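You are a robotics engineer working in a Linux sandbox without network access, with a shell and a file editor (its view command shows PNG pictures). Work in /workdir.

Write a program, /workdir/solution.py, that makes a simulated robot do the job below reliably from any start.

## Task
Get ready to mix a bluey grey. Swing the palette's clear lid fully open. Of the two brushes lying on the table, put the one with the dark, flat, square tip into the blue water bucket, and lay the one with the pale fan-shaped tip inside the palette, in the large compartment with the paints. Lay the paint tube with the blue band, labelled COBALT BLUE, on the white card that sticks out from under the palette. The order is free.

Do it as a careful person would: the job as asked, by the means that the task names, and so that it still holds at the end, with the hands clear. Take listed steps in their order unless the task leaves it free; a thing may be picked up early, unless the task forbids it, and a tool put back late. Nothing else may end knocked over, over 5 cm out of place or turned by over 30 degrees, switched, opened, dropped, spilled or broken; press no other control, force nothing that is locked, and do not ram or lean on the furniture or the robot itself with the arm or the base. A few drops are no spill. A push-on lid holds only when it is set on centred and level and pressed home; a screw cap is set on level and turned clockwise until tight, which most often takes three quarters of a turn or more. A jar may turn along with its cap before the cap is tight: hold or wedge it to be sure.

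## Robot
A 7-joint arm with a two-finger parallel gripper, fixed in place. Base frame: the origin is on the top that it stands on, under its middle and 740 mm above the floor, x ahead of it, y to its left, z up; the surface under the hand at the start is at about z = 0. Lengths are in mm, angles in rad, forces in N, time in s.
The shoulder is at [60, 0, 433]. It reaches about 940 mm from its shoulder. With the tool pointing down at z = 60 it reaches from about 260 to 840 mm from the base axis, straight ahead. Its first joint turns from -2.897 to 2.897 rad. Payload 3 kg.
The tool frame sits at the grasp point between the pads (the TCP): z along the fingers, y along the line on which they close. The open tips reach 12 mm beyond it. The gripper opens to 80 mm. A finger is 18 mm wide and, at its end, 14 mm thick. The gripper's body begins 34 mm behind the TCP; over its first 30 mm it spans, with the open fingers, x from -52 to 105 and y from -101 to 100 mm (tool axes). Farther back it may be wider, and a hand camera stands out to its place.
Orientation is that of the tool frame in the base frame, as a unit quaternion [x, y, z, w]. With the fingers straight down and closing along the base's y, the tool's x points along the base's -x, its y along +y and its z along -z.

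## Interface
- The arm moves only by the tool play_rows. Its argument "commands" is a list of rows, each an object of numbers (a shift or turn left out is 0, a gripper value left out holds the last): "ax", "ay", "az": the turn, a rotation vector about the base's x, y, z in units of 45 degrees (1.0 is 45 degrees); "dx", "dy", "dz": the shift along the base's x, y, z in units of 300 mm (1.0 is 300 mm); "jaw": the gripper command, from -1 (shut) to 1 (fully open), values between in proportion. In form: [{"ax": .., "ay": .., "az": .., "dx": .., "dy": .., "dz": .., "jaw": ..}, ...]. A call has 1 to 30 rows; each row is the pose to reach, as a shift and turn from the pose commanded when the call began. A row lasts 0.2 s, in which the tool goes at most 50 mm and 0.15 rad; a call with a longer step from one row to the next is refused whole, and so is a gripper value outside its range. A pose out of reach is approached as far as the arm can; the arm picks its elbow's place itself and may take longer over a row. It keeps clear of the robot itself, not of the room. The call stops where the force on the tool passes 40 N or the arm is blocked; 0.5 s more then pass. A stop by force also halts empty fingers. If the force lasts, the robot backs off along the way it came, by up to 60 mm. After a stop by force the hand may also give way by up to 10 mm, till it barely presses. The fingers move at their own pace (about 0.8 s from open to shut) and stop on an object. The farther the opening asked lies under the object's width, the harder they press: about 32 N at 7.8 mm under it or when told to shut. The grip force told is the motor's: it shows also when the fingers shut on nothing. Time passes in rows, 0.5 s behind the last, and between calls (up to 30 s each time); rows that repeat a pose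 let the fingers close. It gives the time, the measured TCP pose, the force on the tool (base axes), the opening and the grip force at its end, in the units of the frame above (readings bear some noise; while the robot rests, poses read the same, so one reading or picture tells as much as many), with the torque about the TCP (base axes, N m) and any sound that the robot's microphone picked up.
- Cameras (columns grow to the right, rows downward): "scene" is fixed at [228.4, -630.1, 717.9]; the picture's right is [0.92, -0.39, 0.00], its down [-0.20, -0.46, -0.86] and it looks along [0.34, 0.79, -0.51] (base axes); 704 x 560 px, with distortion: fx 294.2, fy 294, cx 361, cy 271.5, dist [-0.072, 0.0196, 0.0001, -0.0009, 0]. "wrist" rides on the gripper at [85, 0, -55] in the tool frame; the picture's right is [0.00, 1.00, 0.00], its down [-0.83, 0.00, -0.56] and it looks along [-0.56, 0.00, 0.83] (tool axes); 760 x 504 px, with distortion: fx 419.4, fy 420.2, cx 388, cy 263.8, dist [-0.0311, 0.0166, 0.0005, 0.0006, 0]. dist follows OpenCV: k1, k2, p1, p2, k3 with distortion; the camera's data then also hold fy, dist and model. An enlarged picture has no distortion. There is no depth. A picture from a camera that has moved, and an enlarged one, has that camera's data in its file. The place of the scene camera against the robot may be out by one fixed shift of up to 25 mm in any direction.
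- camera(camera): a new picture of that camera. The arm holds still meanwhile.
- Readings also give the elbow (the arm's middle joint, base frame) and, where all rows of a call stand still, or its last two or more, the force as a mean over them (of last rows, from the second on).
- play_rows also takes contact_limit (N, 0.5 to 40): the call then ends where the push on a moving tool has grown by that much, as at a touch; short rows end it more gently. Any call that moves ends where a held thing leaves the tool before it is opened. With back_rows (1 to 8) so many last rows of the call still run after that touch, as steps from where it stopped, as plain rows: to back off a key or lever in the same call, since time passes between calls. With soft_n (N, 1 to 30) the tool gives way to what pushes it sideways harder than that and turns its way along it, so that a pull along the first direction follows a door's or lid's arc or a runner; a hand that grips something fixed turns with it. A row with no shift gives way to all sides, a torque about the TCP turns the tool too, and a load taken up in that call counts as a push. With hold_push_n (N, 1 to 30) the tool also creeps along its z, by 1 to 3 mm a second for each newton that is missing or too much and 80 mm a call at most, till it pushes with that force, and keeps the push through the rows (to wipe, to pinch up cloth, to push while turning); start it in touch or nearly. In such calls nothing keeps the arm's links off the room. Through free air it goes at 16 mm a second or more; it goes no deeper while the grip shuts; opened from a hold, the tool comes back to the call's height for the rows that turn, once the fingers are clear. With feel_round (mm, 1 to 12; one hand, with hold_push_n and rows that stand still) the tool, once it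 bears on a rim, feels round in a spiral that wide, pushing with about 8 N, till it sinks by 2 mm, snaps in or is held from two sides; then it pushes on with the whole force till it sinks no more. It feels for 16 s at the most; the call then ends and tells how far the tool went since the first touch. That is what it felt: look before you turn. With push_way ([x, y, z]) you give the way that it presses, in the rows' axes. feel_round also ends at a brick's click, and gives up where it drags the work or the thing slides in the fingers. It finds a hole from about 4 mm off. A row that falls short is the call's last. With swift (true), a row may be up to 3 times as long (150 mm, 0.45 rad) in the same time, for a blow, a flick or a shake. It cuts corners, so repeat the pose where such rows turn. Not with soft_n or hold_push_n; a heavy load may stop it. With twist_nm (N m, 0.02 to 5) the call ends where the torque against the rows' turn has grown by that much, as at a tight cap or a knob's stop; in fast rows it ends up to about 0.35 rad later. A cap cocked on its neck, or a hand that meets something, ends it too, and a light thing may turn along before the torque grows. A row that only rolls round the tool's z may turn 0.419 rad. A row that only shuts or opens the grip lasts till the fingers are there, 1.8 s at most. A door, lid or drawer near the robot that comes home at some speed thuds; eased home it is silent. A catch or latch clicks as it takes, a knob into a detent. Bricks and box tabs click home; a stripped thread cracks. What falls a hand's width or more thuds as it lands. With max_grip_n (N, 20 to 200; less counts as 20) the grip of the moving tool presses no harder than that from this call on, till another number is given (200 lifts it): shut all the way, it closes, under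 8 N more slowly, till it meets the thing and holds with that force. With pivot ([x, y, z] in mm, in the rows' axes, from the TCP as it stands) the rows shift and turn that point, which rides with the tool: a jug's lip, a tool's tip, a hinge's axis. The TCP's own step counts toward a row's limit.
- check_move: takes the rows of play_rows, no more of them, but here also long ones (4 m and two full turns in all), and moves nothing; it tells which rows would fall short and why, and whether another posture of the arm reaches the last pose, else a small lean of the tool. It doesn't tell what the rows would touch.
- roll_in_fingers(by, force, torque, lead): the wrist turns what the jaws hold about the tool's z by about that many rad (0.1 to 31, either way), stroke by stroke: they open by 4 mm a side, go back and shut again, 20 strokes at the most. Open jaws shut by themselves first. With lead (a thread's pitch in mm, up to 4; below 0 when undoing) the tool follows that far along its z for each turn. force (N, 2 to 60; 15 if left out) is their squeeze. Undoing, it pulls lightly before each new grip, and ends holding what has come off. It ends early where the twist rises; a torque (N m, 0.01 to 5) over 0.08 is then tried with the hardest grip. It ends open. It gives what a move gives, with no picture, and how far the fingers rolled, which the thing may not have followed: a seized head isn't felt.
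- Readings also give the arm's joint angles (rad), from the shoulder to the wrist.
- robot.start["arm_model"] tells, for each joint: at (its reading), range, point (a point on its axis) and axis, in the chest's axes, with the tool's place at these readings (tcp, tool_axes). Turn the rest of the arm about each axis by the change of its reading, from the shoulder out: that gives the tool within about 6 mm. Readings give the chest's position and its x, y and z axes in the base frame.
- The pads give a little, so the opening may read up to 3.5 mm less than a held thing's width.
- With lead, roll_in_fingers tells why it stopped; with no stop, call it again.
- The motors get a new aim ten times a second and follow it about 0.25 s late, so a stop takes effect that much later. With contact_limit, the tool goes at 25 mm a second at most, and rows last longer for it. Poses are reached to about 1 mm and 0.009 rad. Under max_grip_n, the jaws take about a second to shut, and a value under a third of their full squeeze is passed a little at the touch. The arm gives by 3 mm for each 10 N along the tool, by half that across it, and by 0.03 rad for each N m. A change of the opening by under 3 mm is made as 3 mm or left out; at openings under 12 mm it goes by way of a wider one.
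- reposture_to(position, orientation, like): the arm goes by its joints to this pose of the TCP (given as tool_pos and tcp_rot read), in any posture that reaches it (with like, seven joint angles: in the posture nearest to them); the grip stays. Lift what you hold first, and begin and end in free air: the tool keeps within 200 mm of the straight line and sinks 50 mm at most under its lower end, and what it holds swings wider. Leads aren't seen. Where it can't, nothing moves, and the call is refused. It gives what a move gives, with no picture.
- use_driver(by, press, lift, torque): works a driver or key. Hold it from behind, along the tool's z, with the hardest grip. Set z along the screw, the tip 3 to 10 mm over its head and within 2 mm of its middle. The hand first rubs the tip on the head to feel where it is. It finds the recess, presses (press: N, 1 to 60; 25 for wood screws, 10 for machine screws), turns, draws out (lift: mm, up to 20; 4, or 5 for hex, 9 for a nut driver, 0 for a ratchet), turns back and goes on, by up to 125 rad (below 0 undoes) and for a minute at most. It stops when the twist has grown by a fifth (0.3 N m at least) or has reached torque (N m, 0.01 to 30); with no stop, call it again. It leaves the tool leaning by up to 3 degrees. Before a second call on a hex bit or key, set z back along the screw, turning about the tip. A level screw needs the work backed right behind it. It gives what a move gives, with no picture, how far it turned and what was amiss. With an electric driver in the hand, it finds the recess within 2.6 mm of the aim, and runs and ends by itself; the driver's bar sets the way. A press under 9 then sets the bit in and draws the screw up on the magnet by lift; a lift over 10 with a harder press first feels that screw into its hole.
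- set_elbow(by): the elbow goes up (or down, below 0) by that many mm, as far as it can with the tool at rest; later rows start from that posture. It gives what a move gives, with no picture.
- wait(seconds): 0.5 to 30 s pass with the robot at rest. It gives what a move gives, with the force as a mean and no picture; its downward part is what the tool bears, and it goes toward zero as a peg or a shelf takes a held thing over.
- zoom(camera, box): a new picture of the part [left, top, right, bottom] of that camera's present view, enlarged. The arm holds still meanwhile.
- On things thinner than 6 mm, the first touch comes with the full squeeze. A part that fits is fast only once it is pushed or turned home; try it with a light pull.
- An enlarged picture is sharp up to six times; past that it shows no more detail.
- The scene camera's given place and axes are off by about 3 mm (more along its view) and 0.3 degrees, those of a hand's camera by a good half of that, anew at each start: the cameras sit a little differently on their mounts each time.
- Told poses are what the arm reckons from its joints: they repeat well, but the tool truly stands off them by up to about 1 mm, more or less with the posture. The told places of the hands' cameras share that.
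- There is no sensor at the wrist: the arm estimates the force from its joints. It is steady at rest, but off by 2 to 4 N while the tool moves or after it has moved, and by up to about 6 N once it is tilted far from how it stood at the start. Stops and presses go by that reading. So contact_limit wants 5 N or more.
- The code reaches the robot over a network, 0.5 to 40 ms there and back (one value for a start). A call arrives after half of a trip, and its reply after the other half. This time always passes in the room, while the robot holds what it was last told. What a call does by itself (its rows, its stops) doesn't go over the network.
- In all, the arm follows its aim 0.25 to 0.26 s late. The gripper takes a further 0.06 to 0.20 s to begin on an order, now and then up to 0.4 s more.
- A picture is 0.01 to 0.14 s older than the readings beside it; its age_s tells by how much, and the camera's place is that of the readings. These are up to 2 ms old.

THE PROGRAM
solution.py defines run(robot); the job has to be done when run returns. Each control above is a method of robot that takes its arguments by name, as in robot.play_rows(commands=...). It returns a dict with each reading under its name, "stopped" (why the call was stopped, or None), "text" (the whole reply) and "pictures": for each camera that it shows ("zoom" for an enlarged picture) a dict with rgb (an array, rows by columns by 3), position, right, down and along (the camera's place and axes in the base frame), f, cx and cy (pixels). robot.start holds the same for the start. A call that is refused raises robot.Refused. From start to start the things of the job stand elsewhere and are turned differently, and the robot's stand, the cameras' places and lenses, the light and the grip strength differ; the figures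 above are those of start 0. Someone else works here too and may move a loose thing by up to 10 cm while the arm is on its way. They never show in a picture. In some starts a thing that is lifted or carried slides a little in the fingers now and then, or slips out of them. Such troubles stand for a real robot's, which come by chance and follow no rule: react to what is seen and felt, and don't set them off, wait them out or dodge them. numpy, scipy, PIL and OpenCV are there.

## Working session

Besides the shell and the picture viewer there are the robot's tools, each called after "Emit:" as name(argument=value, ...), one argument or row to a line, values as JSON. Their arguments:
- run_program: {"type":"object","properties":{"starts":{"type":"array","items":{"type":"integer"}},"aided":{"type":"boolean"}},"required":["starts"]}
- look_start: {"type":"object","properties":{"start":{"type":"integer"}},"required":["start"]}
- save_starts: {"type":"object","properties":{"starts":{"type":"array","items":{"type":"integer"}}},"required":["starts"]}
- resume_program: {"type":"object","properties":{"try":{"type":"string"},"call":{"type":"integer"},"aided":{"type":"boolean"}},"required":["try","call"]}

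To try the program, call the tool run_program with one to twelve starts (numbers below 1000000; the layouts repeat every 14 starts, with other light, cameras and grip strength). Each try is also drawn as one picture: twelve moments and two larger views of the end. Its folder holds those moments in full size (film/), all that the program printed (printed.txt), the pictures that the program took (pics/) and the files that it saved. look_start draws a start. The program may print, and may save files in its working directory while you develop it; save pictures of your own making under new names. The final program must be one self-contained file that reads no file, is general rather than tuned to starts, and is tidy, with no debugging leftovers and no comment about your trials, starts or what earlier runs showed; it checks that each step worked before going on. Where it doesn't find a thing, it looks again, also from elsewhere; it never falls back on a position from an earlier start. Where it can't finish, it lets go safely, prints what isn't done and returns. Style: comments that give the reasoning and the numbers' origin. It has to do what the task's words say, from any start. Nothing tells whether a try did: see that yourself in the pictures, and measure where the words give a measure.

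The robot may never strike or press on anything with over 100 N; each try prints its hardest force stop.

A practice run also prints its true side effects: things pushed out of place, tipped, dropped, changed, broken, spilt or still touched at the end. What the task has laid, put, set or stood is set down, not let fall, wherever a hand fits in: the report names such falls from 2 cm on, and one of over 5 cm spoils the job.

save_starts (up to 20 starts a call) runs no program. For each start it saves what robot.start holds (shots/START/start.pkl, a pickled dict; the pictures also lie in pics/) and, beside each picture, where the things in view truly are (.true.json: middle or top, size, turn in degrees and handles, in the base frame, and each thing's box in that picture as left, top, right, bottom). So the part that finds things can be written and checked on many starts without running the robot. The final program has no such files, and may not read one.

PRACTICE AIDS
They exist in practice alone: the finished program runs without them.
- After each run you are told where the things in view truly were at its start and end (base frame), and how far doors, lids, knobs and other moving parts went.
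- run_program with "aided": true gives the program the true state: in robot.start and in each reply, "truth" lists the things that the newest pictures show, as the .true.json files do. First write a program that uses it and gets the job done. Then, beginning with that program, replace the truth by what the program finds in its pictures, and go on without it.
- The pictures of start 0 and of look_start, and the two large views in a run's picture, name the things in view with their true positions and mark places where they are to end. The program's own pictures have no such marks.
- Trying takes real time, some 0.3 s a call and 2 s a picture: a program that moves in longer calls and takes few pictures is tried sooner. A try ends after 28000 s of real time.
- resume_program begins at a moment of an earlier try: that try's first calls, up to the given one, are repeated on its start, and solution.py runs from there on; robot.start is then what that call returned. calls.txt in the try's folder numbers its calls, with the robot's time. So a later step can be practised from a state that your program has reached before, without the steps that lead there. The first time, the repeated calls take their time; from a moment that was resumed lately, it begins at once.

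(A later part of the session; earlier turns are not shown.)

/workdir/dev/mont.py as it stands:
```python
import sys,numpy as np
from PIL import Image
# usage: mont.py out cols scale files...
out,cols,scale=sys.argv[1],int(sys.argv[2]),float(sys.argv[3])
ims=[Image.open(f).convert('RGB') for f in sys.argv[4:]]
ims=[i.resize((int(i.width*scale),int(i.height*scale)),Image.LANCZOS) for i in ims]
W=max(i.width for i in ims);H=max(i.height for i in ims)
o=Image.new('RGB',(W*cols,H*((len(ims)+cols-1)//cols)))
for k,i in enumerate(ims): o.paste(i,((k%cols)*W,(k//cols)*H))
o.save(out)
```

```bash
cd /workdir; for s in 14 16 17 20 22 23; do echo == $s; cut -c1-210 runs/012_start$s/log.txt | grep -v '^88\|^shut\|^released'; done
```

```text
== 14
  MOVE 10.8 rigger brush [ 685. -102.  187.] -> [ 684. -103.  174.] 50.0 8 tool [507.8, -100.6, 193.5] w 0.0
  MOVE 24.7 tube cap [191. 233.  16.] -> [175. 306.  16.] 143.0 82 tool [432.5, 195.3, 208.5] w 45.8
  MOVE 24.7 paint tube [230. 194.   8.] -> [142. 262.   8.] 143.0 82 tool [432.5, 195.3, 208.5] w 45.8
  MOVE 26.3 paint tube [142. 262.   8.] -> [230. 194.   8.] -135.0 82 tool [232.5, 190.9, 127.4] w 45.8
  MOVE 26.3 tube cap [175. 306.  16.] -> [191. 233.  16.] -135.0 82 tool [232.5, 190.9, 127.4] w 45.8
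  MOVE 26.3 paint tube [230. 194.   8.] -> [142. 262.   8.] 143.0 82 tool [232.5, 190.9, 127.4] w 45.8
  MOVE 26.3 tube cap [191. 233.  16.] -> [175. 306.  16.] 143.0 82 tool [232.5, 190.9, 127.4] w 45.8
  MOVE 27.7 paint tube [142. 262.   8.] -> [230. 194.   8.] -135.0 82 tool [233.2, 191.5, 42.5] w 45.8
  MOVE 27.7 tube cap [175. 306.  16.] -> [191. 233.  16.] -135.0 82 tool [233.2, 191.5, 42.5] w 45.8
  MOVE 27.7 paint tube [230. 194.   8.] -> [142. 262.   8.] 143.0 82 tool [233.2, 191.5, 42.5] w 45.8
  MOVE 27.7 tube cap [191. 233.  16.] -> [175. 306.  16.] 143.0 82 tool [233.2, 191.5, 42.5] w 45.8
  MOVE 29.7 paint tube [142. 262.   8.] -> [230. 194.   8.] -135.0 82 tool [232.4, 191.0, 17.1] w 45.8
  MOVE 29.7 tube cap [175. 306.  16.] -> [191. 233.  16.] -135.0 82 tool [232.4, 191.0, 17.1] w 45.8
  MOVE 29.7 paint tube [230. 194.   8.] -> [142. 262.   8.] 143.0 82 tool [232.4, 191.0, 17.1] w 45.8
  MOVE 29.7 tube cap [191. 233.  16.] -> [175. 306.  16.] 143.0 82 tool [232.4, 191.0, 17.1] w 45.8
  MOVE 31.2 paint tube [142. 262.   8.] -> [229. 194.   8.] -136.0 82 tool [232.5, 191.1, 17.2] w 28.7
  MOVE 31.2 tube cap [175. 306.  16.] -> [191. 233.  16.] -136.0 82 tool [232.5, 191.1, 17.2] w 28.7
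  MOVE 31.2 paint tube [229. 194.   8.] -> [142. 262.   8.] 143.0 82 tool [232.5, 191.1, 17.2] w 28.7
  MOVE 31.2 tube cap [191. 233.  16.] -> [175. 306.  16.] 143.0 82 tool [232.5, 191.1, 17.2] w 28.7
  MOVE 33.1 tube cap [175. 306.  16.] -> [190. 233.  14.] -135.0 95 tool [232.2, 191.6, 32.1] w 28.3
  SLID 33.1 paint tube [-3. -0. 13.] -> [ 89. -13.  75.] w 28.3 z 32.1 tilt 82
  MOVE 33.1 tube cap [190. 233.  14.] -> [175. 306.  16.] 143.0 82 tool [232.2, 191.6, 32.1] w 28.3
  SLID 34.2 paint tube [ 89. -13.  75.] -> [-2.  0. 13.] w 28.3 z 102.5 tilt 95
  MOVE 34.2 tube cap [175. 306.  16.] -> [190. 233.  85.] -135.0 95 tool [232.0, 191.1, 102.5] w 28.3
  MOVE 34.2 paint tube [229. 194.  90.] -> [142. 262.   8.] 143.0 82 tool [232.0, 191.1, 102.5] w 28.3
  MOVE 34.2 tube cap [190. 233.  85.] -> [175. 306.  16.] 143.0 82 tool [232.0, 191.1, 102.5] w 28.3
  MOVE 36.2 tube cap [175. 306.  16.] -> [222. 263. 139.] -90.0 95 tool [281.6, 259.2, 156.6] w 28.3
  MOVE 36.2 tube cap [222. 263. 139.] -> [175. 306.  16.] 143.0 82 tool [281.6, 259.2, 156.6] w 28.3
  MOVE 36.2 paint tube [277. 262. 144.] -> [142. 262.   8.] 143.0 82 tool [281.6, 259.2, 156.6] w 28.3
  MOVE 37.9 tube cap [175. 306.  16.] -> [298. 211. 196.] -45.0 101 tool [340.6, 249.6, 220.5] w 28.3
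  MOVE 37.9 tube cap [298. 211. 196.] -> [175. 306.  16.] 143.0 82 tool [340.6, 249.6, 220.5] w 28.3
  MOVE 37.9 paint tube [338. 248. 207.] -> [142. 262.   8.] 143.0 82 tool [340.6, 249.6, 220.5] w 28.3
  MOVE 39.6 tube cap [175. 306.  16.] -> [382.  58. 221.] -39.0 97 tool [419.6, 103.3, 241.3] w 27.9
  MOVE 39.6 tube cap [382.  58. 221.] -> [175. 306.  16.] 143.0 82 tool [419.6, 103.3, 241.3] w 27.9
  MOVE 41.1 tube cap [175. 306.  16.] -> [382.  59. 175.] -39.0 97 tool [419.5, 104.6, 195.6] w 27.9
  MOVE 41.1 tube cap [382.  59. 175.] -> [175. 306.  16.] 143.0 82 tool [419.5, 104.6, 195.6] w 27.9
  ! 43.0 stopped in row 5: the force on the tool changed by as much as was aske {} [419.4, 103.9, 173.6] [1.7, 1.1, 1.1] 27.8
  MOVE 43.0 tube cap [175. 306.  16.] -> [383.  57. 168.] -40.0 84 tool [419.4, 103.9, 173.6] w 27.8
  MOVE 43.0 tube cap [383.  57. 168.] -> [175. 306.  16.] 143.0 82 tool [419.4, 103.9, 173.6] w 27.8
  MOVE 44.5 tube cap [175. 306.  16.] -> [381.  59. 168.] -40.0 82 tool [419.3, 103.9, 173.5] w 34.8
  MOVE 44.5 tube cap [381.  59. 168.] -> [175. 306.  16.] 143.0 82 tool [419.3, 103.9, 173.5] w 34.8
  MOVE 46.0 tube cap [175. 306.  16.] -> [381.  59. 168.] -40.0 82 tool [419.3, 103.9, 173.5] w 34.8
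  MOVE 46.0 tube cap [381.  59. 168.] -> [175. 306.  16.] 143.0 82 tool [419.3, 103.9, 173.5] w 34.8
  MOVE 47.7 tube cap [175. 306.  16.] -> [381.  59. 168.] -40.0 82 tool [419.8, 103.6, 241.5] w 34.8
  MOVE 47.7 tube cap [381.  59. 168.] -> [175. 306.  16.] 143.0 82 tool [419.8, 103.6, 241.5] w 34.8
  MOVE 48.9 tube cap [175. 306.  16.] -> [381.  59. 168.] -40.0 82 tool [419.9, 103.7, 241.6] w 29.8
  MOVE 48.9 tube cap [381.  59. 168.] -> [175. 306.  16.] 143.0 82 tool [419.9, 103.7, 241.6] w 29.8
  MOVE 51.6 tube cap [175. 306.  16.] -> [381.  59. 168.] -40.0 82 tool [456.6, 107.5, 242.9] w 29.8
  MOVE 56.2 paint tube [417. 100. 161.] -> [142. 262.   8.] 143.0 82 tool [260.0, -114.1, 122.7] w 29.8
  MOVE 57.6 paint tube [142. 262.   8.] -> [417. 101. 161.] -40.0 82 tool [259.1, -113.4, 36.9] w 29.8
  MOVE 57.6 paint tube [417. 101. 161.] -> [142. 262.   8.] 143.0 82 tool [259.1, -113.4, 36.9] w 29.8
  MOVE 57.6 tube cap [381.  59. 168.] -> [175. 306.  16.] 143.0 82 tool [259.1, -113.4, 36.9] w 29.8
  ! 60.3 stopped in row 10: the force on the tool changed by as much as was ask {} [260.2, -113.9, 12.3] [1.4, 0.1, 0.6] 29.8
  MOVE 60.3 paint tube [142. 262.   8.] -> [417. 101. 161.] -40.0 82 tool [260.2, -113.9, 12.3] w 29.8
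  MOVE 60.3 tube cap [175. 306.  16.] -> [381.  59. 168.] -40.0 82 tool [260.2, -113.9, 12.3] w 29.8
  MOVE 60.3 paint tube [417. 101. 161.] -> [142. 262.   8.] 143.0 82 tool [260.2, -113.9, 12.3] w 29.8
  MOVE 60.3 tube cap [381.  59. 168.] -> [175. 306.  16.] 143.0 82 tool [260.2, -113.9, 12.3] w 29.8
  MOVE 61.1 paint tube [142. 262.   8.] -> [417. 101. 161.] -40.0 82 tool [260.2, -113.6, 13.3] w 29.8
  MOVE 61.1 tube cap [175. 306.  16.] -> [381.  59. 168.] -40.0 82 tool [260.2, -113.6, 13.3] w 29.8
  MOVE 61.1 paint tube [417. 101. 161.] -> [142. 262.   8.] 143.0 82 tool [260.2, -113.6, 13.3] w 29.8
  MOVE 61.1 tube cap [381.  59. 168.] -> [175. 306.  16.] 143.0 82 tool [260.2, -113.6, 13.3] w 29.8
   touch True 0.0 [1.4, 0.1, 0.6] then 1.0 [1.7, -0.1, 1.2]
  MOVE 62.2 paint tube [142. 262.   8.] -> [417. 101. 161.] -40.0 82 tool [260.2, -113.6, 13.2] w 7.7
  MOVE 62.2 tube cap [175. 306.  16.] -> [381.  59. 168.] -40.0 82 tool [260.2, -113.6, 13.2] w 7.7
  MOVE 62.2 paint tube [417. 101. 161.] -> [142. 262.   8.] 143.0 82 tool [260.2, -113.6, 13.2] w 7.7
  MOVE 62.2 tube cap [381.  59. 168.] -> [175. 306.  16.] 143.0 82 tool [260.2, -113.6, 13.2] w 7.7
  MOVE 63.6 paint tube [142. 262.   8.] -> [417. 101. 161.] -40.0 82 tool [259.9, -113.7, 28.4] w 7.7
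  MOVE 63.6 tube cap [175. 306.  16.] -> [381.  59. 168.] -40.0 82 tool [259.9, -113.7, 28.4] w 7.7
  MOVE 63.6 paint tube [417. 101. 161.] -> [142. 262.   8.] 143.0 82 tool [259.9, -113.7, 28.4] w 7.7
  MOVE 63.6 tube cap [381.  59. 168.] -> [175. 306.  16.] 143.0 82 tool [259.9, -113.7, 28.4] w 7.7
  MOVE 64.7 paint tube [142. 262.   8.] -> [417. 101. 161.] -40.0 82 tool [259.8, -114.0, 98.8] w 7.7
  MOVE 64.7 tube cap [175. 306.  16.] -> [381.  59. 168.] -40.0 82 tool [259.8, -114.0, 98.8] w 7.7
  MOVE 64.7 paint tube [417. 101. 161.] -> [142. 262.   8.] 143.0 82 tool [259.8, -114.0, 98.8] w 7.7
  MOVE 64.7 tube cap [381.  59. 168.] -> [175. 306.  16.] 143.0 82 tool [259.8, -114.0, 98.8] w 7.7
  MOVE 67.1 paint tube [142. 262.   8.] -> [417. 101. 161.] -40.0 82 tool [428.1, -182.4, 169.6] w 7.7
  MOVE 67.1 tube cap [175. 306.  16.] -> [381.  59. 168.] -40.0 82 tool [428.1, -182.4, 169.6] w 7.7
  ! 89.1 stopped in row 10: the force on the tool changed by as much as was ask {} [569.2, -389.4, 15.3] [0.5, 2.3, 1.2] 29.7
   touch True 0.6 [0.5, 2.3, 1.2] then 0.7 [0.2, 2.0, 1.2]
  SLID 93.5 flat brush [-69.   0.  37.] -> [-69.   0.  40.] w 4.6 z 100.5 tilt 5
   fall 92.0 gap 92.0 lean 38.0 planned centre [ 753. -272.  176.]
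  MOVE 105.2 flat brush [ 753. -275.  174.] -> [ 781. -267.   78.] 61.0 47 tool [714.6, -295.1, 240.1] w 18.6
  MOVE 106.7 flat brush [ 781. -267.   78.] -> [ 790. -253.   61.] 61.0 34 tool [714.6, -295.1, 240.1] w 18.6
== 16
  MOVE 12.1 rigger brush [ 720. -137.  187.] -> [ 719. -138.  174.] 50.0 8 tool [544.1, -135.5, 193.8] w 0.0
  MOVE 27.1 tube cap [227. 197.  16.] -> [211. 270.  16.] 143.0 82 tool [360.9, 219.4, 144.3] w 45.8
  MOVE 27.1 paint tube [265. 159.   8.] -> [178. 227.   8.] 143.0 82 tool [360.9, 219.4, 144.3] w 45.8
  MOVE 28.6 paint tube [178. 227.   8.] -> [265. 159.   8.] -135.0 82 tool [251.2, 173.1, 125.2] w 45.8
  MOVE 28.6 tube cap [211. 270.  16.] -> [227. 197.  16.] -135.0 82 tool [251.2, 173.1, 125.2] w 45.8
  MOVE 28.6 paint tube [265. 159.   8.] -> [178. 227.   8.] 143.0 82 tool [251.2, 173.1, 125.2] w 45.8
  MOVE 28.6 tube cap [227. 197.  16.] -> [211. 270.  16.] 143.0 82 tool [251.2, 173.1, 125.2] w 45.8
  MOVE 30.0 paint tube [178. 227.   8.] -> [265. 159.   8.] -135.0 82 tool [251.0, 173.1, 39.9] w 45.8
  MOVE 30.0 tube cap [211. 270.  16.] -> [227. 197.  16.] -135.0 82 tool [251.0, 173.1, 39.9] w 45.8
  MOVE 30.0 paint tube [265. 159.   8.] -> [178. 227.   8.] 143.0 82 tool [251.0, 173.1, 39.9] w 45.8
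  MOVE 30.0 tube cap [227. 197.  16.] -> [211. 270.  16.] 143.0 82 tool [251.0, 173.1, 39.9] w 45.8
  MOVE 31.9 paint tube [178. 227.   8.] -> [265. 159.   8.] -135.0 82 tool [250.4, 173.0, 14.7] w 45.8
  MOVE 31.9 tube cap [211. 270.  16.] -> [227. 197.  16.] -135.0 82 tool [250.4, 173.0, 14.7] w 45.8
  MOVE 31.9 paint tube [265. 159.   8.] -> [178. 227.   8.] 143.0 82 tool [250.4, 173.0, 14.7] w 45.8
  MOVE 31.9 tube cap [227. 197.  16.] -> [211. 270.  16.] 143.0 82 tool [250.4, 173.0, 14.7] w 45.8
  MOVE 33.4 paint tube [178. 227.   8.] -> [265. 158.   8.] -135.0 82 tool [250.3, 173.1, 14.7] w 26.2
  MOVE 33.4 tube cap [211. 270.  16.] -> [226. 197.  16.] -135.0 82 tool [250.3, 173.1, 14.7] w 26.2
  MOVE 33.4 paint tube [265. 158.   8.] -> [178. 227.   8.] 143.0 82 tool [250.3, 173.1, 14.7] w 26.2
  MOVE 33.4 tube cap [226. 197.  16.] -> [211. 270.  16.] 143.0 82 tool [250.3, 173.1, 14.7] w 26.2
  MOVE 34.7 tube cap [211. 270.  16.] -> [226. 197.  31.] -135.0 82 tool [250.3, 173.0, 30.1] w 26.2
  SLID 34.7 paint tube [-21.  -0.   6.] -> [ 89. -13.  22.] w 26.2 z 30.1 tilt 82
  MOVE 34.7 tube cap [226. 197.  31.] -> [211. 270.  16.] 143.0 82 tool [250.3, 173.0, 30.1] w 26.2
  SLID 35.8 paint tube [ 89. -13.  22.] -> [-21.  -0.   7.] w 26.2 z 100.4 tilt 82
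  MOVE 35.8 tube cap [211. 270.  16.] -> [226. 198. 101.] -135.0 82 tool [250.5, 173.6, 100.4] w 26.2
  SLID 35.8 paint tube [-21.  -0.   7.] -> [ 90. -13.  92.] w 26.2 z 100.4 tilt 82
  MOVE 35.8 tube cap [226. 198. 101.] -> [211. 270.  16.] 143.0 82 tool [250.5, 173.6, 100.4] w 26.2
  SLID 37.5 paint tube [ 90. -13.  92.] -> [-21.   0.   6.] w 26.2 z 134.9 tilt 77
  MOVE 37.5 tube cap [211. 270.  16.] -> [304. 209. 139.] -103.0 77 tool [336.9, 201.5, 134.9] w 26.2
  MOVE 37.5 tube cap [304. 209. 139.] -> [211. 270.  16.] 143.0 82 tool [336.9, 201.5, 134.9] w 26.2
  MOVE 37.5 paint tube [357. 198. 127.] -> [178. 227.   8.] 143.0 82 tool [336.9, 201.5, 134.9] w 26.2
  MOVE 39.1 tube cap [211. 270.  16.] -> [378. 157. 188.] -70.0 83 tool [409.9, 167.9, 187.0] w 26.2
  MOVE 39.1 tube cap [378. 157. 188.] -> [211. 270.  16.] 143.0 82 tool [409.9, 167.9, 187.0] w 26.2
  MOVE 39.1 paint tube [429. 176. 181.] -> [178. 227.   8.] 143.0 82 tool [409.9, 167.9, 187.0] w 26.2
  MOVE 40.7 tube cap [211. 270.  16.] -> [434.  43. 241.] -41.0 82 tool [455.9, 69.0, 239.4] w 26.2
  MOVE 40.7 tube cap [434.  43. 241.] -> [211. 270.  16.] 143.0 82 tool [455.9, 69.0, 239.4] w 26.2
  MOVE 42.2 tube cap [211. 270.  16.] -> [435.  44. 195.] -40.0 82 tool [456.8, 70.2, 193.6] w 26.2
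  MOVE 42.2 tube cap [435.  44. 195.] -> [211. 270.  16.] 143.0 82 tool [456.8, 70.2, 193.6] w 26.2
  MOVE 43.7 tube cap [211. 270.  16.] -> [434.  44. 170.] -40.0 82 tool [456.4, 70.1, 169.1] w 26.2
  MOVE 43.7 tube cap [434.  44. 170.] -> [211. 270.  16.] 143.0 82 tool [456.4, 70.1, 169.1] w 26.2
  MOVE 44.6 tube cap [211. 270.  16.] -> [434.  44. 168.] -40.0 82 tool [456.3, 70.1, 169.0] w 33.2
  MOVE 44.6 tube cap [434.  44. 168.] -> [211. 270.  16.] 143.0 82 tool [456.3, 70.1, 169.0] w 33.2
  MOVE 46.1 tube cap [211. 270.  16.] -> [434.  44. 168.] -40.0 82 tool [456.4, 70.1, 169.0] w 33.2
  MOVE 46.1 tube cap [434.  44. 168.] -> [211. 270.  16.] 143.0 82 tool [456.4, 70.1, 169.0] w 33.2
  MOVE 48.1 tube cap [211. 270.  16.] -> [434.  44. 168.] -40.0 82 tool [456.1, 69.3, 238.6] w 33.2
  MOVE 48.1 tube cap [434.  44. 168.] -> [211. 270.  16.] 143.0 82 tool [456.1, 69.3, 238.6] w 33.2
  MOVE 49.4 tube cap [211. 270.  16.] -> [434.  44. 168.] -40.0 82 tool [456.1, 69.3, 238.5] w 30.1
  MOVE 49.4 tube cap [434.  44. 168.] -> [211. 270.  16.] 143.0 82 tool [456.1, 69.3, 238.5] w 30.1
  MOVE 50.9 tube cap [211. 270.  16.] -> [434.  44. 168.] -40.0 82 tool [526.9, -77.3, 254.3] w 30.1
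  ! 59.1 stopped in row 10: the force on the tool changed by as much as was ask {} [395.9, -341.8, 12.6] [1.2, -0.3, 0.9] 30.1
   touch True 0.3 [1.2, -0.3, 0.9] then 0.5 [1.0, 0.8, -0.5]
  MOVE 72.5 fan stippler brush [602. -36. 169.] -> [605. -35. 163.] 142.0 15 tool [594.9, -29.6, 177.6] w 21.7
  ! 86.6 stopped in row 10: the force on the tool changed by as much as was ask {} [581.0, -541.6, 15.4] [1.0, -0.7, 0.6] 29.7
   touch True 0.3 [1.0, -0.7, 0.6] then 1.0 [0.0, -0.7, 0.1]
   fall 93.0 gap 93.0 lean 31.0 planned centre [ 899. -256.  184.]
  MOVE 104.1 flat brush [ 901. -256.  184.] -> [ 885. -224.   76.] 55.0 45 tool [886.8, -290.4, 256.0] w 18.2
  MOVE 105.6 flat brush [ 885. -224.   76.] -> [ 884. -210.   62.] 50.0 35 tool [886.8, -290.4, 256.0] w 18.2
== 17
  MOVE 13.6 rigger brush [ 412. -606.  187.] -> [ 411. -606.  174.] 5.0 8 tool [288.7, -480.7, 194.5] w 0.0
  MOVE 29.1 paint tube [300. -75.   8.] -> [286.  34.   8.] 98.0 82 tool [480.8, -131.0, 243.1] w 46.1
  MOVE 30.6 paint tube [286.  34.   8.] -> [300. -75.   8.] -180.0 82 tool [300.0, -55.0, 124.9] w 46.1
  MOVE 30.6 paint tube [300. -75.   8.] -> [286.  34.   8.] 98.0 82 tool [300.0, -55.0, 124.9] w 46.1
  MOVE 31.9 paint tube [286.  34.   8.] -> [300. -75.   8.] -180.0 82 tool [300.1, -55.5, 39.4] w 46.1
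  MOVE 31.9 paint tube [300. -75.   8.] -> [286.  34.   8.] 98.0 82 tool [300.1, -55.5, 39.4] w 46.1
  MOVE 33.9 paint tube [286.  34.   8.] -> [300. -75.   8.] -180.0 82 tool [299.8, -54.4, 16.0] w 46.1
  MOVE 33.9 paint tube [300. -75.   8.] -> [286.  34.   8.] 98.0 82 tool [299.8, -54.4, 16.0] w 46.1
  MOVE 35.6 paint tube [286.  34.   8.] -> [299. -75.   8.] -180.0 82 tool [299.9, -54.3, 15.8] w 25.9
  MOVE 35.6 paint tube [299. -75.   8.] -> [286.  34.   8.] 98.0 82 tool [299.9, -54.3, 15.8] w 25.9
  MOVE 36.9 tube cap [300. -21.  16.] -> [299. -21.  31.] -180.0 82 tool [299.8, -54.5, 30.7] w 25.8
  SLID 36.9 paint tube [-21.  -1.   8.] -> [ 88. -14.  23.] w 25.8 z 30.7 tilt 82
< truncated lines 154-300 >
...int tube [469.  84. 161.] -> [178. 227.   8.] 143.0 82 tool [275.0, -149.4, 13.5] w 7.6
  MOVE 62.6 tube cap [434.  43. 168.] -> [211. 270.  16.] 143.0 82 tool [275.0, -149.4, 13.5] w 7.6
  MOVE 63.9 paint tube [178. 227.   8.] -> [469.  84. 161.] -40.0 82 tool [274.6, -149.2, 28.5] w 7.6
  MOVE 63.9 tube cap [211. 270.  16.] -> [434.  43. 168.] -40.0 82 tool [274.6, -149.2, 28.5] w 7.6
  MOVE 63.9 paint tube [469.  84. 161.] -> [178. 227.   8.] 143.0 82 tool [274.6, -149.2, 28.5] w 7.6
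  MOVE 63.9 tube cap [434.  43. 168.] -> [211. 270.  16.] 143.0 82 tool [274.6, -149.2, 28.5] w 7.6
  MOVE 65.2 paint tube [178. 227.   8.] -> [469.  84. 161.] -40.0 82 tool [275.0, -149.7, 99.1] w 7.6
  MOVE 65.2 tube cap [211. 270.  16.] -> [434.  43. 168.] -40.0 82 tool [275.0, -149.7, 99.1] w 7.6
  MOVE 65.2 paint tube [469.  84. 161.] -> [178. 227.   8.] 143.0 82 tool [275.0, -149.7, 99.1] w 7.6
  MOVE 65.2 tube cap [434.  43. 168.] -> [211. 270.  16.] 143.0 82 tool [275.0, -149.7, 99.1] w 7.6
  MOVE 67.2 paint tube [178. 227.   8.] -> [469.  84. 161.] -40.0 82 tool [446.7, -251.5, 178.6] w 7.6
  MOVE 67.2 tube cap [211. 270.  16.] -> [434.  43. 168.] -40.0 82 tool [446.7, -251.5, 178.6] w 7.6
SETBACK flat no plan
SETBACK flat no plan
SETBACK flat no plan
== 22
  MOVE 12.3 rigger brush [ 720. -137.  187.] -> [ 719. -138.  174.] 50.0 8 tool [544.2, -135.7, 194.4] w 0.0
  MOVE 27.7 paint tube [265. 159.   8.] -> [178. 227.   8.] 143.0 82 tool [360.5, 219.5, 143.9] w 46.4
  MOVE 29.3 paint tube [178. 227.   8.] -> [265. 159.   8.] -135.0 82 tool [250.8, 173.3, 124.9] w 46.4
  MOVE 29.3 paint tube [265. 159.   8.] -> [178. 227.   8.] 143.0 82 tool [250.8, 173.3, 124.9] w 46.4
  MOVE 30.6 paint tube [178. 227.   8.] -> [265. 159.   8.] -135.0 82 tool [251.6, 172.9, 39.9] w 46.4
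  MOVE 30.6 paint tube [265. 159.   8.] -> [178. 227.   8.] 143.0 82 tool [251.6, 172.9, 39.9] w 46.4
  MOVE 32.6 paint tube [178. 227.   8.] -> [265. 159.   8.] -135.0 82 tool [250.3, 173.1, 14.8] w 46.4
  MOVE 32.6 paint tube [265. 159.   8.] -> [178. 227.   8.] 143.0 82 tool [250.3, 173.1, 14.8] w 46.4
  MOVE 34.3 paint tube [178. 227.   8.] -> [265. 158.   8.] -135.0 82 tool [250.3, 173.1, 14.8] w 25.9
  MOVE 34.3 paint tube [265. 158.   8.] -> [178. 227.   8.] 143.0 82 tool [250.3, 173.1, 14.8] w 25.9
  MOVE 35.6 tube cap [227. 197.  16.] -> [226. 197.  32.] -135.0 82 tool [250.4, 172.8, 30.4] w 25.9
  SLID 35.6 paint tube [-21.  -0.   6.] -> [ 89. -13.  23.] w 25.9 z 30.4 tilt 82
  SLID 36.8 paint tube [ 89. -13.  23.] -> [-21.   0.   6.] w 25.9 z 100.1 tilt 82
  MOVE 36.8 tube cap [226. 197.  32.] -> [226. 197. 101.] -135.0 82 tool [250.1, 172.5, 100.1] w 25.9
  SLID 36.8 paint tube [-21.   0.   6.] -> [ 90. -12.  92.] w 25.9 z 100.1 tilt 82
  SLID 38.5 paint tube [ 90. -12.  92.] -> [-20.   0.   6.] w 25.9 z 135.0 tilt 77
  MOVE 38.5 tube cap [226. 197. 101.] -> [302. 208. 139.] -103.0 77 tool [335.4, 201.1, 135.0] w 25.9
  MOVE 38.5 paint tube [355. 198. 127.] -> [178. 227.   8.] 143.0 82 tool [335.4, 201.1, 135.0] w 25.9
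  MOVE 40.0 tube cap [302. 208. 139.] -> [377. 155. 187.] -70.0 83 tool [409.2, 166.9, 186.6] w 25.9
  MOVE 40.0 paint tube [428. 175. 180.] -> [178. 227.   8.] 143.0 82 tool [409.2, 166.9, 186.6] w 25.9
  MOVE 41.6 tube cap [377. 155. 187.] -> [435.  43. 240.] -40.0 82 tool [456.6, 69.1, 238.7] w 25.9
  MOVE 41.6 paint tube [470.  85. 232.] -> [178. 227.   8.] 143.0 82 tool [456.6, 69.1, 238.7] w 25.9
  MOVE 43.1 tube cap [435.  43. 240.] -> [434.  44. 195.] -40.0 82 tool [456.4, 70.4, 194.3] w 25.9
  MOVE 43.1 paint tube [469.  86. 188.] -> [178. 227.   8.] 143.0 82 tool [456.4, 70.4, 194.3] w 25.9
  MOVE 44.9 tube cap [434.  44. 195.] -> [434.  43. 170.] -40.0 82 tool [456.0, 69.8, 169.2] w 25.9
  MOVE 44.9 paint tube [469.  85. 163.] -> [178. 227.   8.] 143.0 82 tool [456.0, 69.8, 169.2] w 25.9
  MOVE 46.3 paint tube [178. 227.   8.] -> [469.  85. 161.] -40.0 82 tool [455.8, 69.7, 168.7] w 32.9
  MOVE 46.3 paint tube [469.  85. 161.] -> [178. 227.   8.] 143.0 82 tool [455.8, 69.7, 168.7] w 32.9
  MOVE 47.8 paint tube [178. 227.   8.] -> [469.  85. 161.] -40.0 82 tool [455.8, 69.7, 168.7] w 32.9
  MOVE 47.8 paint tube [469.  85. 161.] -> [178. 227.   8.] 143.0 82 tool [455.8, 69.7, 168.7] w 32.9
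  MOVE 49.7 paint tube [178. 227.   8.] -> [469.  85. 161.] -40.0 82 tool [456.0, 69.3, 239.8] w 32.9
  MOVE 49.7 paint tube [469.  85. 161.] -> [178. 227.   8.] 143.0 82 tool [456.0, 69.3, 239.8] w 32.9
  MOVE 51.1 paint tube [178. 227.   8.] -> [469.  85. 161.] -40.0 82 tool [456.0, 69.4, 239.6] w 29.9
  MOVE 51.1 paint tube [469.  85. 161.] -> [178. 227.   8.] 143.0 82 tool [456.0, 69.4, 239.6] w 29.9
  MOVE 52.5 paint tube [178. 227.   8.] -> [469.  85. 161.] -40.0 82 tool [480.7, -129.1, 258.5] w 29.9
  ! 60.3 stopped in row 10: the force on the tool changed by as much as was ask {} [222.9, -261.3, 13.0] [-0.6, -1.1, 2.1] 29.9
   touch True 0.7 [-0.6, -1.1, 2.1] then 0.8 [-0.2, -1.1, 1.6]
  ! 90.2 stopped in row 10: the force on the tool changed by as much as was ask {} [595.6, -364.7, 15.8] [-1.6, -1.6, 1.1] 29.5
   touch True 0.5 [-1.6, -1.6, 1.1] then 1.2 [-0.6, -2.7, 0.3]
   fall 93.0 gap 93.0 lean 24.0 planned centre [ 836. -219.  189.]
  MOVE 108.0 flat brush [ 834. -220.  188.] -> [ 852. -253.   91.] -158.0 59 tool [831.6, -189.3, 265.0] w 18.4
  MOVE 109.5 flat brush [ 852. -253.   91.] -> [ 837. -259.   80.] -159.0 49 tool [831.6, -189.3, 265.1] w 18.4
  MOVE 114.2 flat brush [ 837. -259.   80.] -> [ 820. -266.   63.] -159.0 36 tool [833.1, -187.9, 480.8] w 18.4
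== 23
  MOVE 12.4 rigger brush [ 412. -606.  187.] -> [ 411. -607.  174.] 5.0 8 tool [288.9, -481.4, 194.3] w 0.0
  MOVE 28.2 paint tube [300. -76.   8.] -> [286.  34.   8.] 98.0 82 tool [480.5, -133.7, 242.7] w 46.0
  MOVE 29.7 paint tube [286.  34.   8.] -> [300. -76.   8.] -180.0 82 tool [299.7, -55.3, 125.0] w 46.0
  MOVE 29.7 paint tube [300. -76.   8.] -> [286.  34.   8.] 98.0 82 tool [299.7, -55.3, 125.0] w 46.0
  MOVE 31.1 paint tube [286.  34.   8.] -> [300. -76.   8.] -180.0 82 tool [300.2, -56.5, 39.2] w 46.0
  MOVE 31.1 paint tube [300. -76.   8.] -> [286.  34.   8.] 98.0 82 tool [300.2, -56.5, 39.2] w 46.0
  MOVE 33.1 paint tube [286.  34.   8.] -> [300. -76.   8.] -180.0 82 tool [300.1, -56.6, 16.1] w 46.0
  MOVE 33.1 paint tube [300. -76.   8.] -> [286.  34.   8.] 98.0 82 tool [300.1, -56.6, 16.1] w 46.0
  MOVE 35.0 paint tube [286.  34.   8.] -> [301. -76.   8.] 180.0 82 tool [300.2, -56.7, 16.1] w 26.2
  MOVE 35.0 paint tube [301. -76.   8.] -> [286.  34.   8.] 98.0 82 tool [300.2, -56.7, 16.1] w 26.2
  MOVE 36.4 tube cap [300. -21.  16.] -> [301. -21.  30.] 180.0 82 tool [299.9, -56.5, 30.5] w 26.2
  SLID 36.4 paint tube [-19.   0.   7.] -> [ 90. -14.  23.] w 26.2 z 30.5 tilt 82
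  SLID 37.5 paint tube [ 90. -14.  23.] -> [-18.   0.   7.] w 26.2 z 101.4 tilt 82
  MOVE 37.5 tube cap [301. -21.  30.] -> [300. -21. 101.] 180.0 82 tool [299.6, -56.6, 101.4] w 26.2
  MOVE 37.5 paint tube [300. -75.  94.] -> [286.  34.   8.] 98.0 82 tool [299.6, -56.6, 101.4] w 26.2
  MOVE 39.3 tube cap [300. -21. 101.] -> [329. -21. 131.] -149.0 67 tool [347.9, -49.2, 122.4] w 26.2
  MOVE 39.3 paint tube [359. -62. 110.] -> [286.  34.   8.] 98.0 82 tool [347.9, -49.2, 122.4] w 26.2
  MOVE 40.8 tube cap [329. -21. 131.] -> [304. -59. 175.] -117.0 68 tool [336.6, -70.3, 165.9] w 26.2
  MOVE 40.8 paint tube [354. -73. 154.] -> [286.  34.   8.] 98.0 82 tool [336.6, -70.3, 165.9] w 26.2
  ! 42.2 the held thing left the tool; the commanded pose is now the measured o {'heard': 'thud'} [350.7, -127.2, 180.3] [0.6, -0.4, 1.6] 14.4
  MOVE 42.2 paint tube [286.  34.   8.] -> [425. -84.   9.] -113.0 83 tool [350.7, -127.2, 180.3] w 14.4
  MOVE 42.2 tube cap [304. -59. 175.] -> [374. -63.  15.] -113.0 83 tool [350.7, -127.2, 180.3] w 14.4
  MOVE 42.2 paint tube [425. -84.   9.] -> [286.  34.   8.] 98.0 82 tool [350.7, -127.2, 180.3] w 14.4
  MOVE 43.7 paint tube [286.  34.   8.] -> [425. -84.   9.] -113.0 83 tool [371.7, -274.3, 239.7] w 0.0
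  MOVE 43.7 paint tube [425. -84.   9.] -> [286.  34.   8.] 98.0 82 tool [371.7, -274.3, 239.7] w 0.0
SETBACK tube it slipped out of the fingers
  MOVE 44.9 paint tube [286.  34.   8.] -> [425. -84.   9.] -113.0 83 tool [371.3, -273.8, 299.1] w 0.0
  MOVE 44.9 paint tube [425. -84.   9.] -> [286.  34.   8.] 98.0 82 tool [371.3, -273.8, 299.1] w 0.0
  MOVE 46.2 paint tube [286.  34.   8.] -> [425. -84.   9.] -113.0 83 tool [371.3, -274.0, 298.8] w 45.6
  MOVE 46.2 tube cap [374. -63.  15.] -> [340.  42.  16.] 98.0 82 tool [371.3, -274.0, 298.8] w 45.6
  MOVE 47.6 tube cap [340.  42.  16.] -> [374. -63.  15.] -113.0 83 tool [435.5, -151.4, 206.9] w 45.6
  MOVE 47.6 tube cap [374. -63.  15.] -> [340.  42.  16.] 98.0 82 tool [435.5, -151.4, 206.9] w 45.6
  MOVE 47.6 paint tube [425. -84.   9.] -> [286.  34.   8.] 98.0 82 tool [435.5, -151.4, 206.9] w 45.6
  MOVE 49.0 paint tube [286.  34.   8.] -> [425. -84.   9.] -113.0 83 tool [406.9, -76.0, 125.3] w 45.6
  MOVE 49.0 tube cap [340.  42.  16.] -> [374. -63.  15.] -113.0 83 tool [406.9, -76.0, 125.3] w 45.6
  MOVE 49.0 tube cap [374. -63.  15.] -> [340.  42.  16.] 98.0 82 tool [406.9, -76.0, 125.3] w 45.6
  MOVE 49.0 paint tube [425. -84.   9.] -> [286.  34.   8.] 98.0 82 tool [406.9, -76.0, 125.3] w 45.6
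  MOVE 50.5 paint tube [286.  34.   8.] -> [425. -84.   9.] -113.0 83 tool [406.5, -76.2, 39.8] w 45.6
  MOVE 50.5 tube cap [340.  42.  16.] -> [374. -63.  15.] -113.0 83 tool [406.5, -76.2, 39.8] w 45.6
  MOVE 50.5 paint tube [425. -84.   9.] -> [286.  34.   8.] 98.0 82 tool [406.5, -76.2, 39.8] w 45.6
  MOVE 52.4 paint tube [286.  34.   8.] -> [425. -84.   9.] -113.0 83 tool [406.3, -76.1, 15.5] w 45.6
  MOVE 52.4 paint tube [425. -84.   9.] -> [286.  34.   8.] 98.0 82 tool [406.3, -76.1, 15.5] w 45.6
  MOVE 54.4 paint tube [286.  34.   8.] -> [425. -84.   9.] -113.0 83 tool [406.4, -76.2, 15.5] w 26.2
  MOVE 54.4 paint tube [425. -84.   9.] -> [286.  34.   8.] 98.0 82 tool [406.4, -76.2, 15.5] w 26.2
  MOVE 55.7 tube cap [374. -63.  15.] -> [374. -63.  31.] -113.0 83 tool [406.4, -76.0, 30.8] w 26.2
  MOVE 55.7 paint tube [425. -84.  24.] -> [286.  34.   8.] 98.0 82 tool [406.4, -76.0, 30.8] w 26.2
  MOVE 56.9 tube cap [374. -63.  31.] -> [374. -63. 100.] -113.0 83 tool [406.4, -76.0, 100.3] w 26.2
  MOVE 56.9 paint tube [425. -84.  94.] -> [286.  34.   8.] 98.0 82 tool [406.4, -76.0, 100.3] w 26.2
  MOVE 58.6 tube cap [374. -63. 100.] -> [ 463. -123.  206.] -91.0 92 tool [497.4, -123.5, 211.1] w 26.2
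  MOVE 58.6 paint tube [ 518. -124.  208.] -> [286.  34.   8.] 98.0 82 tool [497.4, -123.5, 211.1] w 26.2
  SLID 60.7 paint tube [-20.  -0.   7.] -> [-23.  -0.   6.] w 25.5 z 239.1 tilt 81
  MOVE 60.7 tube cap [ 463. -123.  206.] -> [ 340. -277.  242.] -87.0 81 tool [371.6, -274.6, 239.1] w 25.5
  MOVE 60.7 paint tube [ 395. -273.  233.] -> [286.  34.   8.] 98.0 82 tool [371.6, -274.6, 239.1] w 25.5
  MOVE 62.2 tube cap [ 340. -277.  242.] -> [ 341. -276.  196.] -86.0 81 tool [371.8, -273.8, 193.6] w 25.5
  MOVE 62.2 paint tube [ 395. -272.  188.] -> [286.  34.   8.] 98.0 82 tool [371.8, -273.8, 193.6] w 25.5
  MOVE 63.8 tube cap [ 341. -276.  196.] -> [ 341. -276.  171.] -87.0 82 tool [371.8, -273.8, 168.9] w 25.5
  MOVE 63.8 paint tube [ 395. -272.  163.] -> [286.  34.   8.] 98.0 82 tool [371.8, -273.8, 168.9] w 25.5
  MOVE 65.2 paint tube [286.  34.   8.] -> [ 396. -272.  161.] -86.0 82 tool [371.8, -273.8, 168.9] w 32.3
  MOVE 65.2 paint tube [ 396. -272.  161.] -> [286.  34.   8.] 98.0 82 tool [371.8, -273.8, 168.9] w 32.3
  MOVE 66.8 paint tube [286.  34.   8.] -> [ 396. -272.  161.] -86.0 82 tool [371.8, -273.8, 168.9] w 32.3
  MOVE 66.8 paint tube [ 396. -272.  161.] -> [286.  34.   8.] 98.0 82 tool [371.8, -273.8, 168.9] w 32.3
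  MOVE 68.7 paint tube [286.  34.   8.] -> [ 396. -272.  161.] -86.0 82 tool [371.4, -274.1, 239.2] w 32.3
  MOVE 68.7 paint tube [ 396. -272.  161.] -> [286.  34.   8.] 98.0 82 tool [371.4, -274.1, 239.2] w 32.3
  MOVE 70.2 paint tube [286.  34.   8.] -> [ 396. -272.  161.] -86.0 82 tool [371.6, -274.1, 239.1] w 29.3
  MOVE 70.2 paint tube [ 396. -272.  161.] -> [286.  34.   8.] 98.0 82 tool [371.6, -274.1, 239.1] w 29.3
  MOVE 72.0 paint tube [286.  34.   8.] -> [ 396. -272.  161.] -86.0 82 tool [235.8, -349.4, 223.1] w 29.3
  MOVE 72.0 paint tube [ 396. -272.  161.] -> [286.  34.   8.] 98.0 82 tool [235.8, -349.4, 223.1] w 29.3
  MOVE 74.1 paint tube [286.  34.   8.] -> [ 396. -272.  161.] -86.0 82 tool [94.4, -365.0, 207.9] w 29.3
  MOVE 76.1 paint tube [ 396. -272.  161.] -> [286.  34.   8.] 98.0 82 tool [65.1, -326.7, 122.5] w 29.3
  MOVE 77.5 paint tube [286.  34.   8.] -> [ 396. -272.  161.] -86.0 82 tool [64.3, -326.5, 36.6] w 29.3
  MOVE 77.5 paint tube [ 396. -272.  161.] -> [286.  34.   8.] 98.0 82 tool [64.3, -326.5, 36.6] w 29.3
  ! 80.3 stopped in row 10: the force on the tool changed by as much as was ask {} [65.4, -327.9, 12.5] [-0.8, 0.8, 1.7] 29.3
  MOVE 80.3 paint tube [286.  34.   8.] -> [ 396. -272.  161.] -86.0 82 tool [65.4, -327.9, 12.5] w 29.3
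  MOVE 80.3 paint tube [ 396. -272.  161.] -> [286.  34.   8.] 98.0 82 tool [65.4, -327.9, 12.5] w 29.3
  MOVE 81.1 paint tube [286.  34.   8.] -> [ 396. -272.  161.] -86.0 82 tool [64.1, -326.8, 13.4] w 29.3
  MOVE 81.1 paint tube [ 396. -272.  161.] -> [286.  34.   8.] 98.0 82 tool [64.1, -326.8, 13.4] w 29.3
   touch True 0.2 [-0.8, 0.8, 1.7] then 0.9 [-1.2, 1.8, -0.9]
  MOVE 82.0 paint tube [286.  34.   8.] -> [ 396. -272.  161.] -86.0 82 tool [64.1, -326.8, 13.3] w 7.6
  MOVE 82.0 paint tube [ 396. -272.  161.] -> [286.  34.   8.] 98.0 82 tool [64.1, -326.8, 13.3] w 7.6
  MOVE 83.4 paint tube [286.  34.   8.] -> [ 396. -272.  161.] -86.0 82 tool [64.0, -326.8, 28.4] w 7.6
  MOVE 83.4 paint tube [ 396. -272.  161.] -> [286.  34.   8.] 98.0 82 tool [64.0, -326.8, 28.4] w 7.6
  MOVE 84.7 paint tube [286.  34.   8.] -> [ 396. -272.  161.] -86.0 82 tool [63.4, -326.1, 98.6] w 7.6
  MOVE 84.7 paint tube [ 396. -272.  161.] -> [286.  34.   8.] 98.0 82 tool [63.4, -326.1, 98.6] w 7.6
  MOVE 86.4 paint tube [286.  34.   8.] -> [ 396. -272.  161.] -86.0 82 tool [-45.8, -541.3, 209.4] w 7.6
  MOVE 108.2 flat brush [  75. -511.    5.] -> [  23. -544.    5.] -136.0 0 tool [131.9, -457.7, 39.6] w 29.6
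  ! 111.1 stopped in row 10: the force on the tool changed by as much as was ask {} [130.7, -456.9, 14.6] [-1.4, 1.3, 0.1] 29.6
  MOVE 111.1 flat brush [  23. -544.    5.] -> [   5. -556.    5.] -136.0 0 tool [130.7, -456.9, 14.6] w 29.6
   touch True -0.1 [-1.4, 1.3, 0.1] then 0.8 [-1.4, 0.7, -0.5]
SETBACK flat missed
  ! 120.7 stopped in row 10: the force on the tool changed by as much as was ask {} [63.4, -500.0, 15.2] [-0.5, 3.1, 1.1] 30.0
   touch True -0.1 [-0.5, 3.1, 1.1] then 0.9 [-1.2, 2.8, 0.9]
   fall 92.0 gap 92.0 lean 38.0 planned centre [ 399. -803.  176.]
  MOVE 138.7 flat brush [ 399. -804.  177.] -> [ 439. -790.   64.] 79.0 36 tool [358.1, -827.9, 243.5] w 18.2
```

View /workdir/runs/012_start17/film.png

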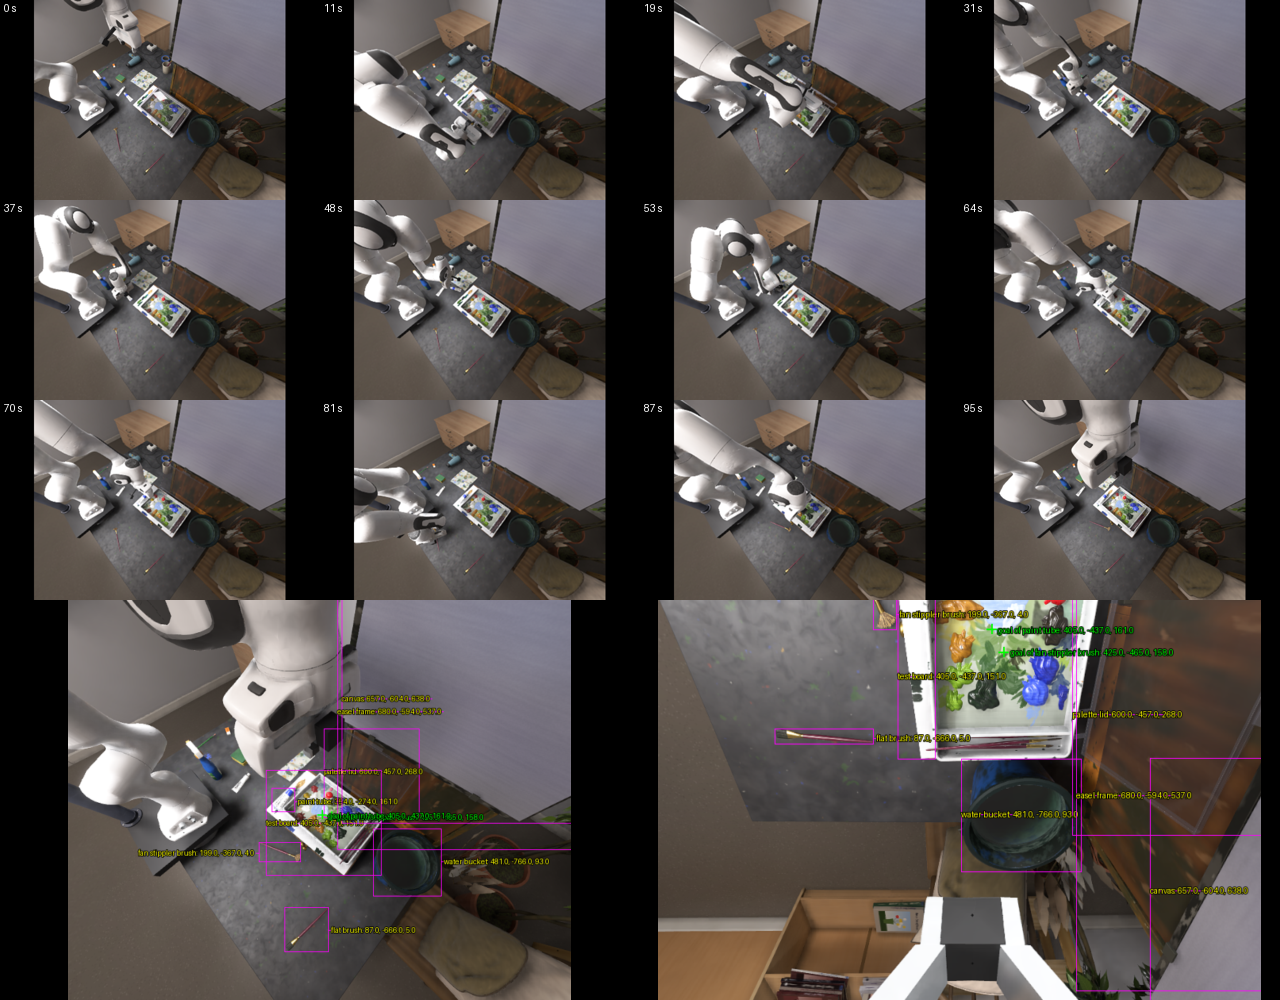

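```bash
cd /workdir; cut -c1-200 runs/012_start17/log.txt | grep -v '^88\|^released\|MOVE.*paint tube\|tube cap\|SLID.*paint tube' | head -30; sed -n 18,75p runs/012_start17/calls.txt | cut -c1-60 | paste - - - | column -t -s$'\t' | cut -c1-190
```

```text
  MOVE 13.6 rigger brush [ 412. -606.  187.] -> [ 411. -606.  174.] 5.0 8 tool [288.7, -480.7, 194.5] w 0.0
shut 35.6 [299.9, -54.3, 15.8] F [-0.9, -1.4, 2.1] w 25.9 17.3  | paint tube [299.0, -75.0, 8.0] -180.0 82 
  ! 40.9 the held thing left the tool; the commanded pose is now the measured o {'heard': 'thud, thud'} [351.4, -54.3, 143.3] [0.4, 0.0, 1.4] 11.2
SETBACK tube it slipped out of the fingers
shut 53.1 [403.0, -44.9, 14.8] F [-0.1, -1.5, 1.5] w 25.9 17.3  | paint tube [413.0, -62.0, 8.0] -149.0 82 
  ! 78.4 stopped in row 10: the force on the tool changed by as much as was ask {} [1.1, -317.2, 12.3] [-0.9, -0.8, 1.3] 29.7
   touch True 0.0 [-0.9, -0.8, 1.3] then 1.2 [-0.6, -0.1, 1.6]
shut 80.2 [0.4, -316.4, 13.4] F [-1.1, -0.6, 2.2] w 7.6 37.6  | fan stippler brush [-4.0, -325.0, 4.0] 66.0 0 
  ! 87.3 the held thing left the tool; the commanded pose is now the measured o {'heard': 'thud'} [359.4, -467.7, 250.3] [1.8, 0.3, -0.1] 0.0
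  MOVE 87.3 fan stippler brush [ 219. -536.  222.] -> [ 198. -377.   14.] -67.0 163 tool [359.4, -467.7, 250.3] w 0.0
  MOVE 87.3 palette [ 412. -470.  169.] -> [ 425. -465.  169.] -177.0 0 tool [359.4, -467.7, 250.3] w 0.0
  MOVE 87.3 rigger brush [ 411. -606.  174.] -> [ 421. -601.  174.] 2.0 8 tool [359.4, -467.7, 250.3] w 0.0
  MOVE 87.3 round brush [ 422. -596.  161.] -> [ 429. -591.  161.] 2.0 1 tool [359.4, -467.7, 250.3] w 0.0
  MOVE 87.3 detail brush [ 419. -616.  161.] -> [ 426. -611.  161.] 2.0 1 tool [359.4, -467.7, 250.3] w 0.0
SETBACK fan it slipped out of the fingers
  MOVE 89.2 fan stippler brush [ 198. -377.   14.] -> [ 199. -367.    4.] -66.0 180 tool [355.9, -469.8, 310.1] w 0.0
SETBACK fan no plan
SETBACK fan no plan
SETBACK flat no plan
SETBACK flat no plan
SETBACK flat no planbash: column: command not found
```

```bash
cd /workdir; grep -n "^ *6[5-9]\|^ *7[0-9]" runs/012_start17/calls.txt | cut -c1-330 | head -12; ls runs/012_start17/film; python3 dev/mont.py tmp/m.png 2 1.0 runs/012_start17/film/*_0*8[17]*.png 2>/dev/null || true
```

```text
65:65 89.2 s camera
66:66 90.4 s play_rows
67:67 90.4 s camera
68:68 91.6 s play_rows
69:69 91.6 s camera
70:70 92.7 s play_rows
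71:71 92.8 s camera
72:72 93.9 s play_rows
73:73 93.9 s camera
74:74 95.1 s play_rows
00_0s.png
01_11s.png
02_19s.png
03_31s.png
04_37s.png
05_48s.png
06_53s.png
07_64s.png
08_70s.png
09_81s.png
10_87s.png
11_95s.png
```

```bash
cd /workdir; sed -n 55,66p runs/012_start17/calls.txt; python3 - <<'E'
from PIL import Image
im=Image.open('/workdir/runs/012_start17/film/10_87s.png'); print(im.size)
im.crop((130,120,460,400)).resize((990,840),Image.LANCZOS).save('/workdir/tmp/m.png')
E
```

```text
55 78.4 s play_rows
56 79.1 s play_rows
57 80.2 s play_rows
58 81.3 s play_rows
59 82.4 s play_rows
60 82.5 s camera
61 84.1 s reposture_to
62 86.1 s reposture_to
63 87.3 s reposture_to
64 89.2 s play_rows
65 89.2 s camera
66 90.4 s play_rows
(640, 400)
```

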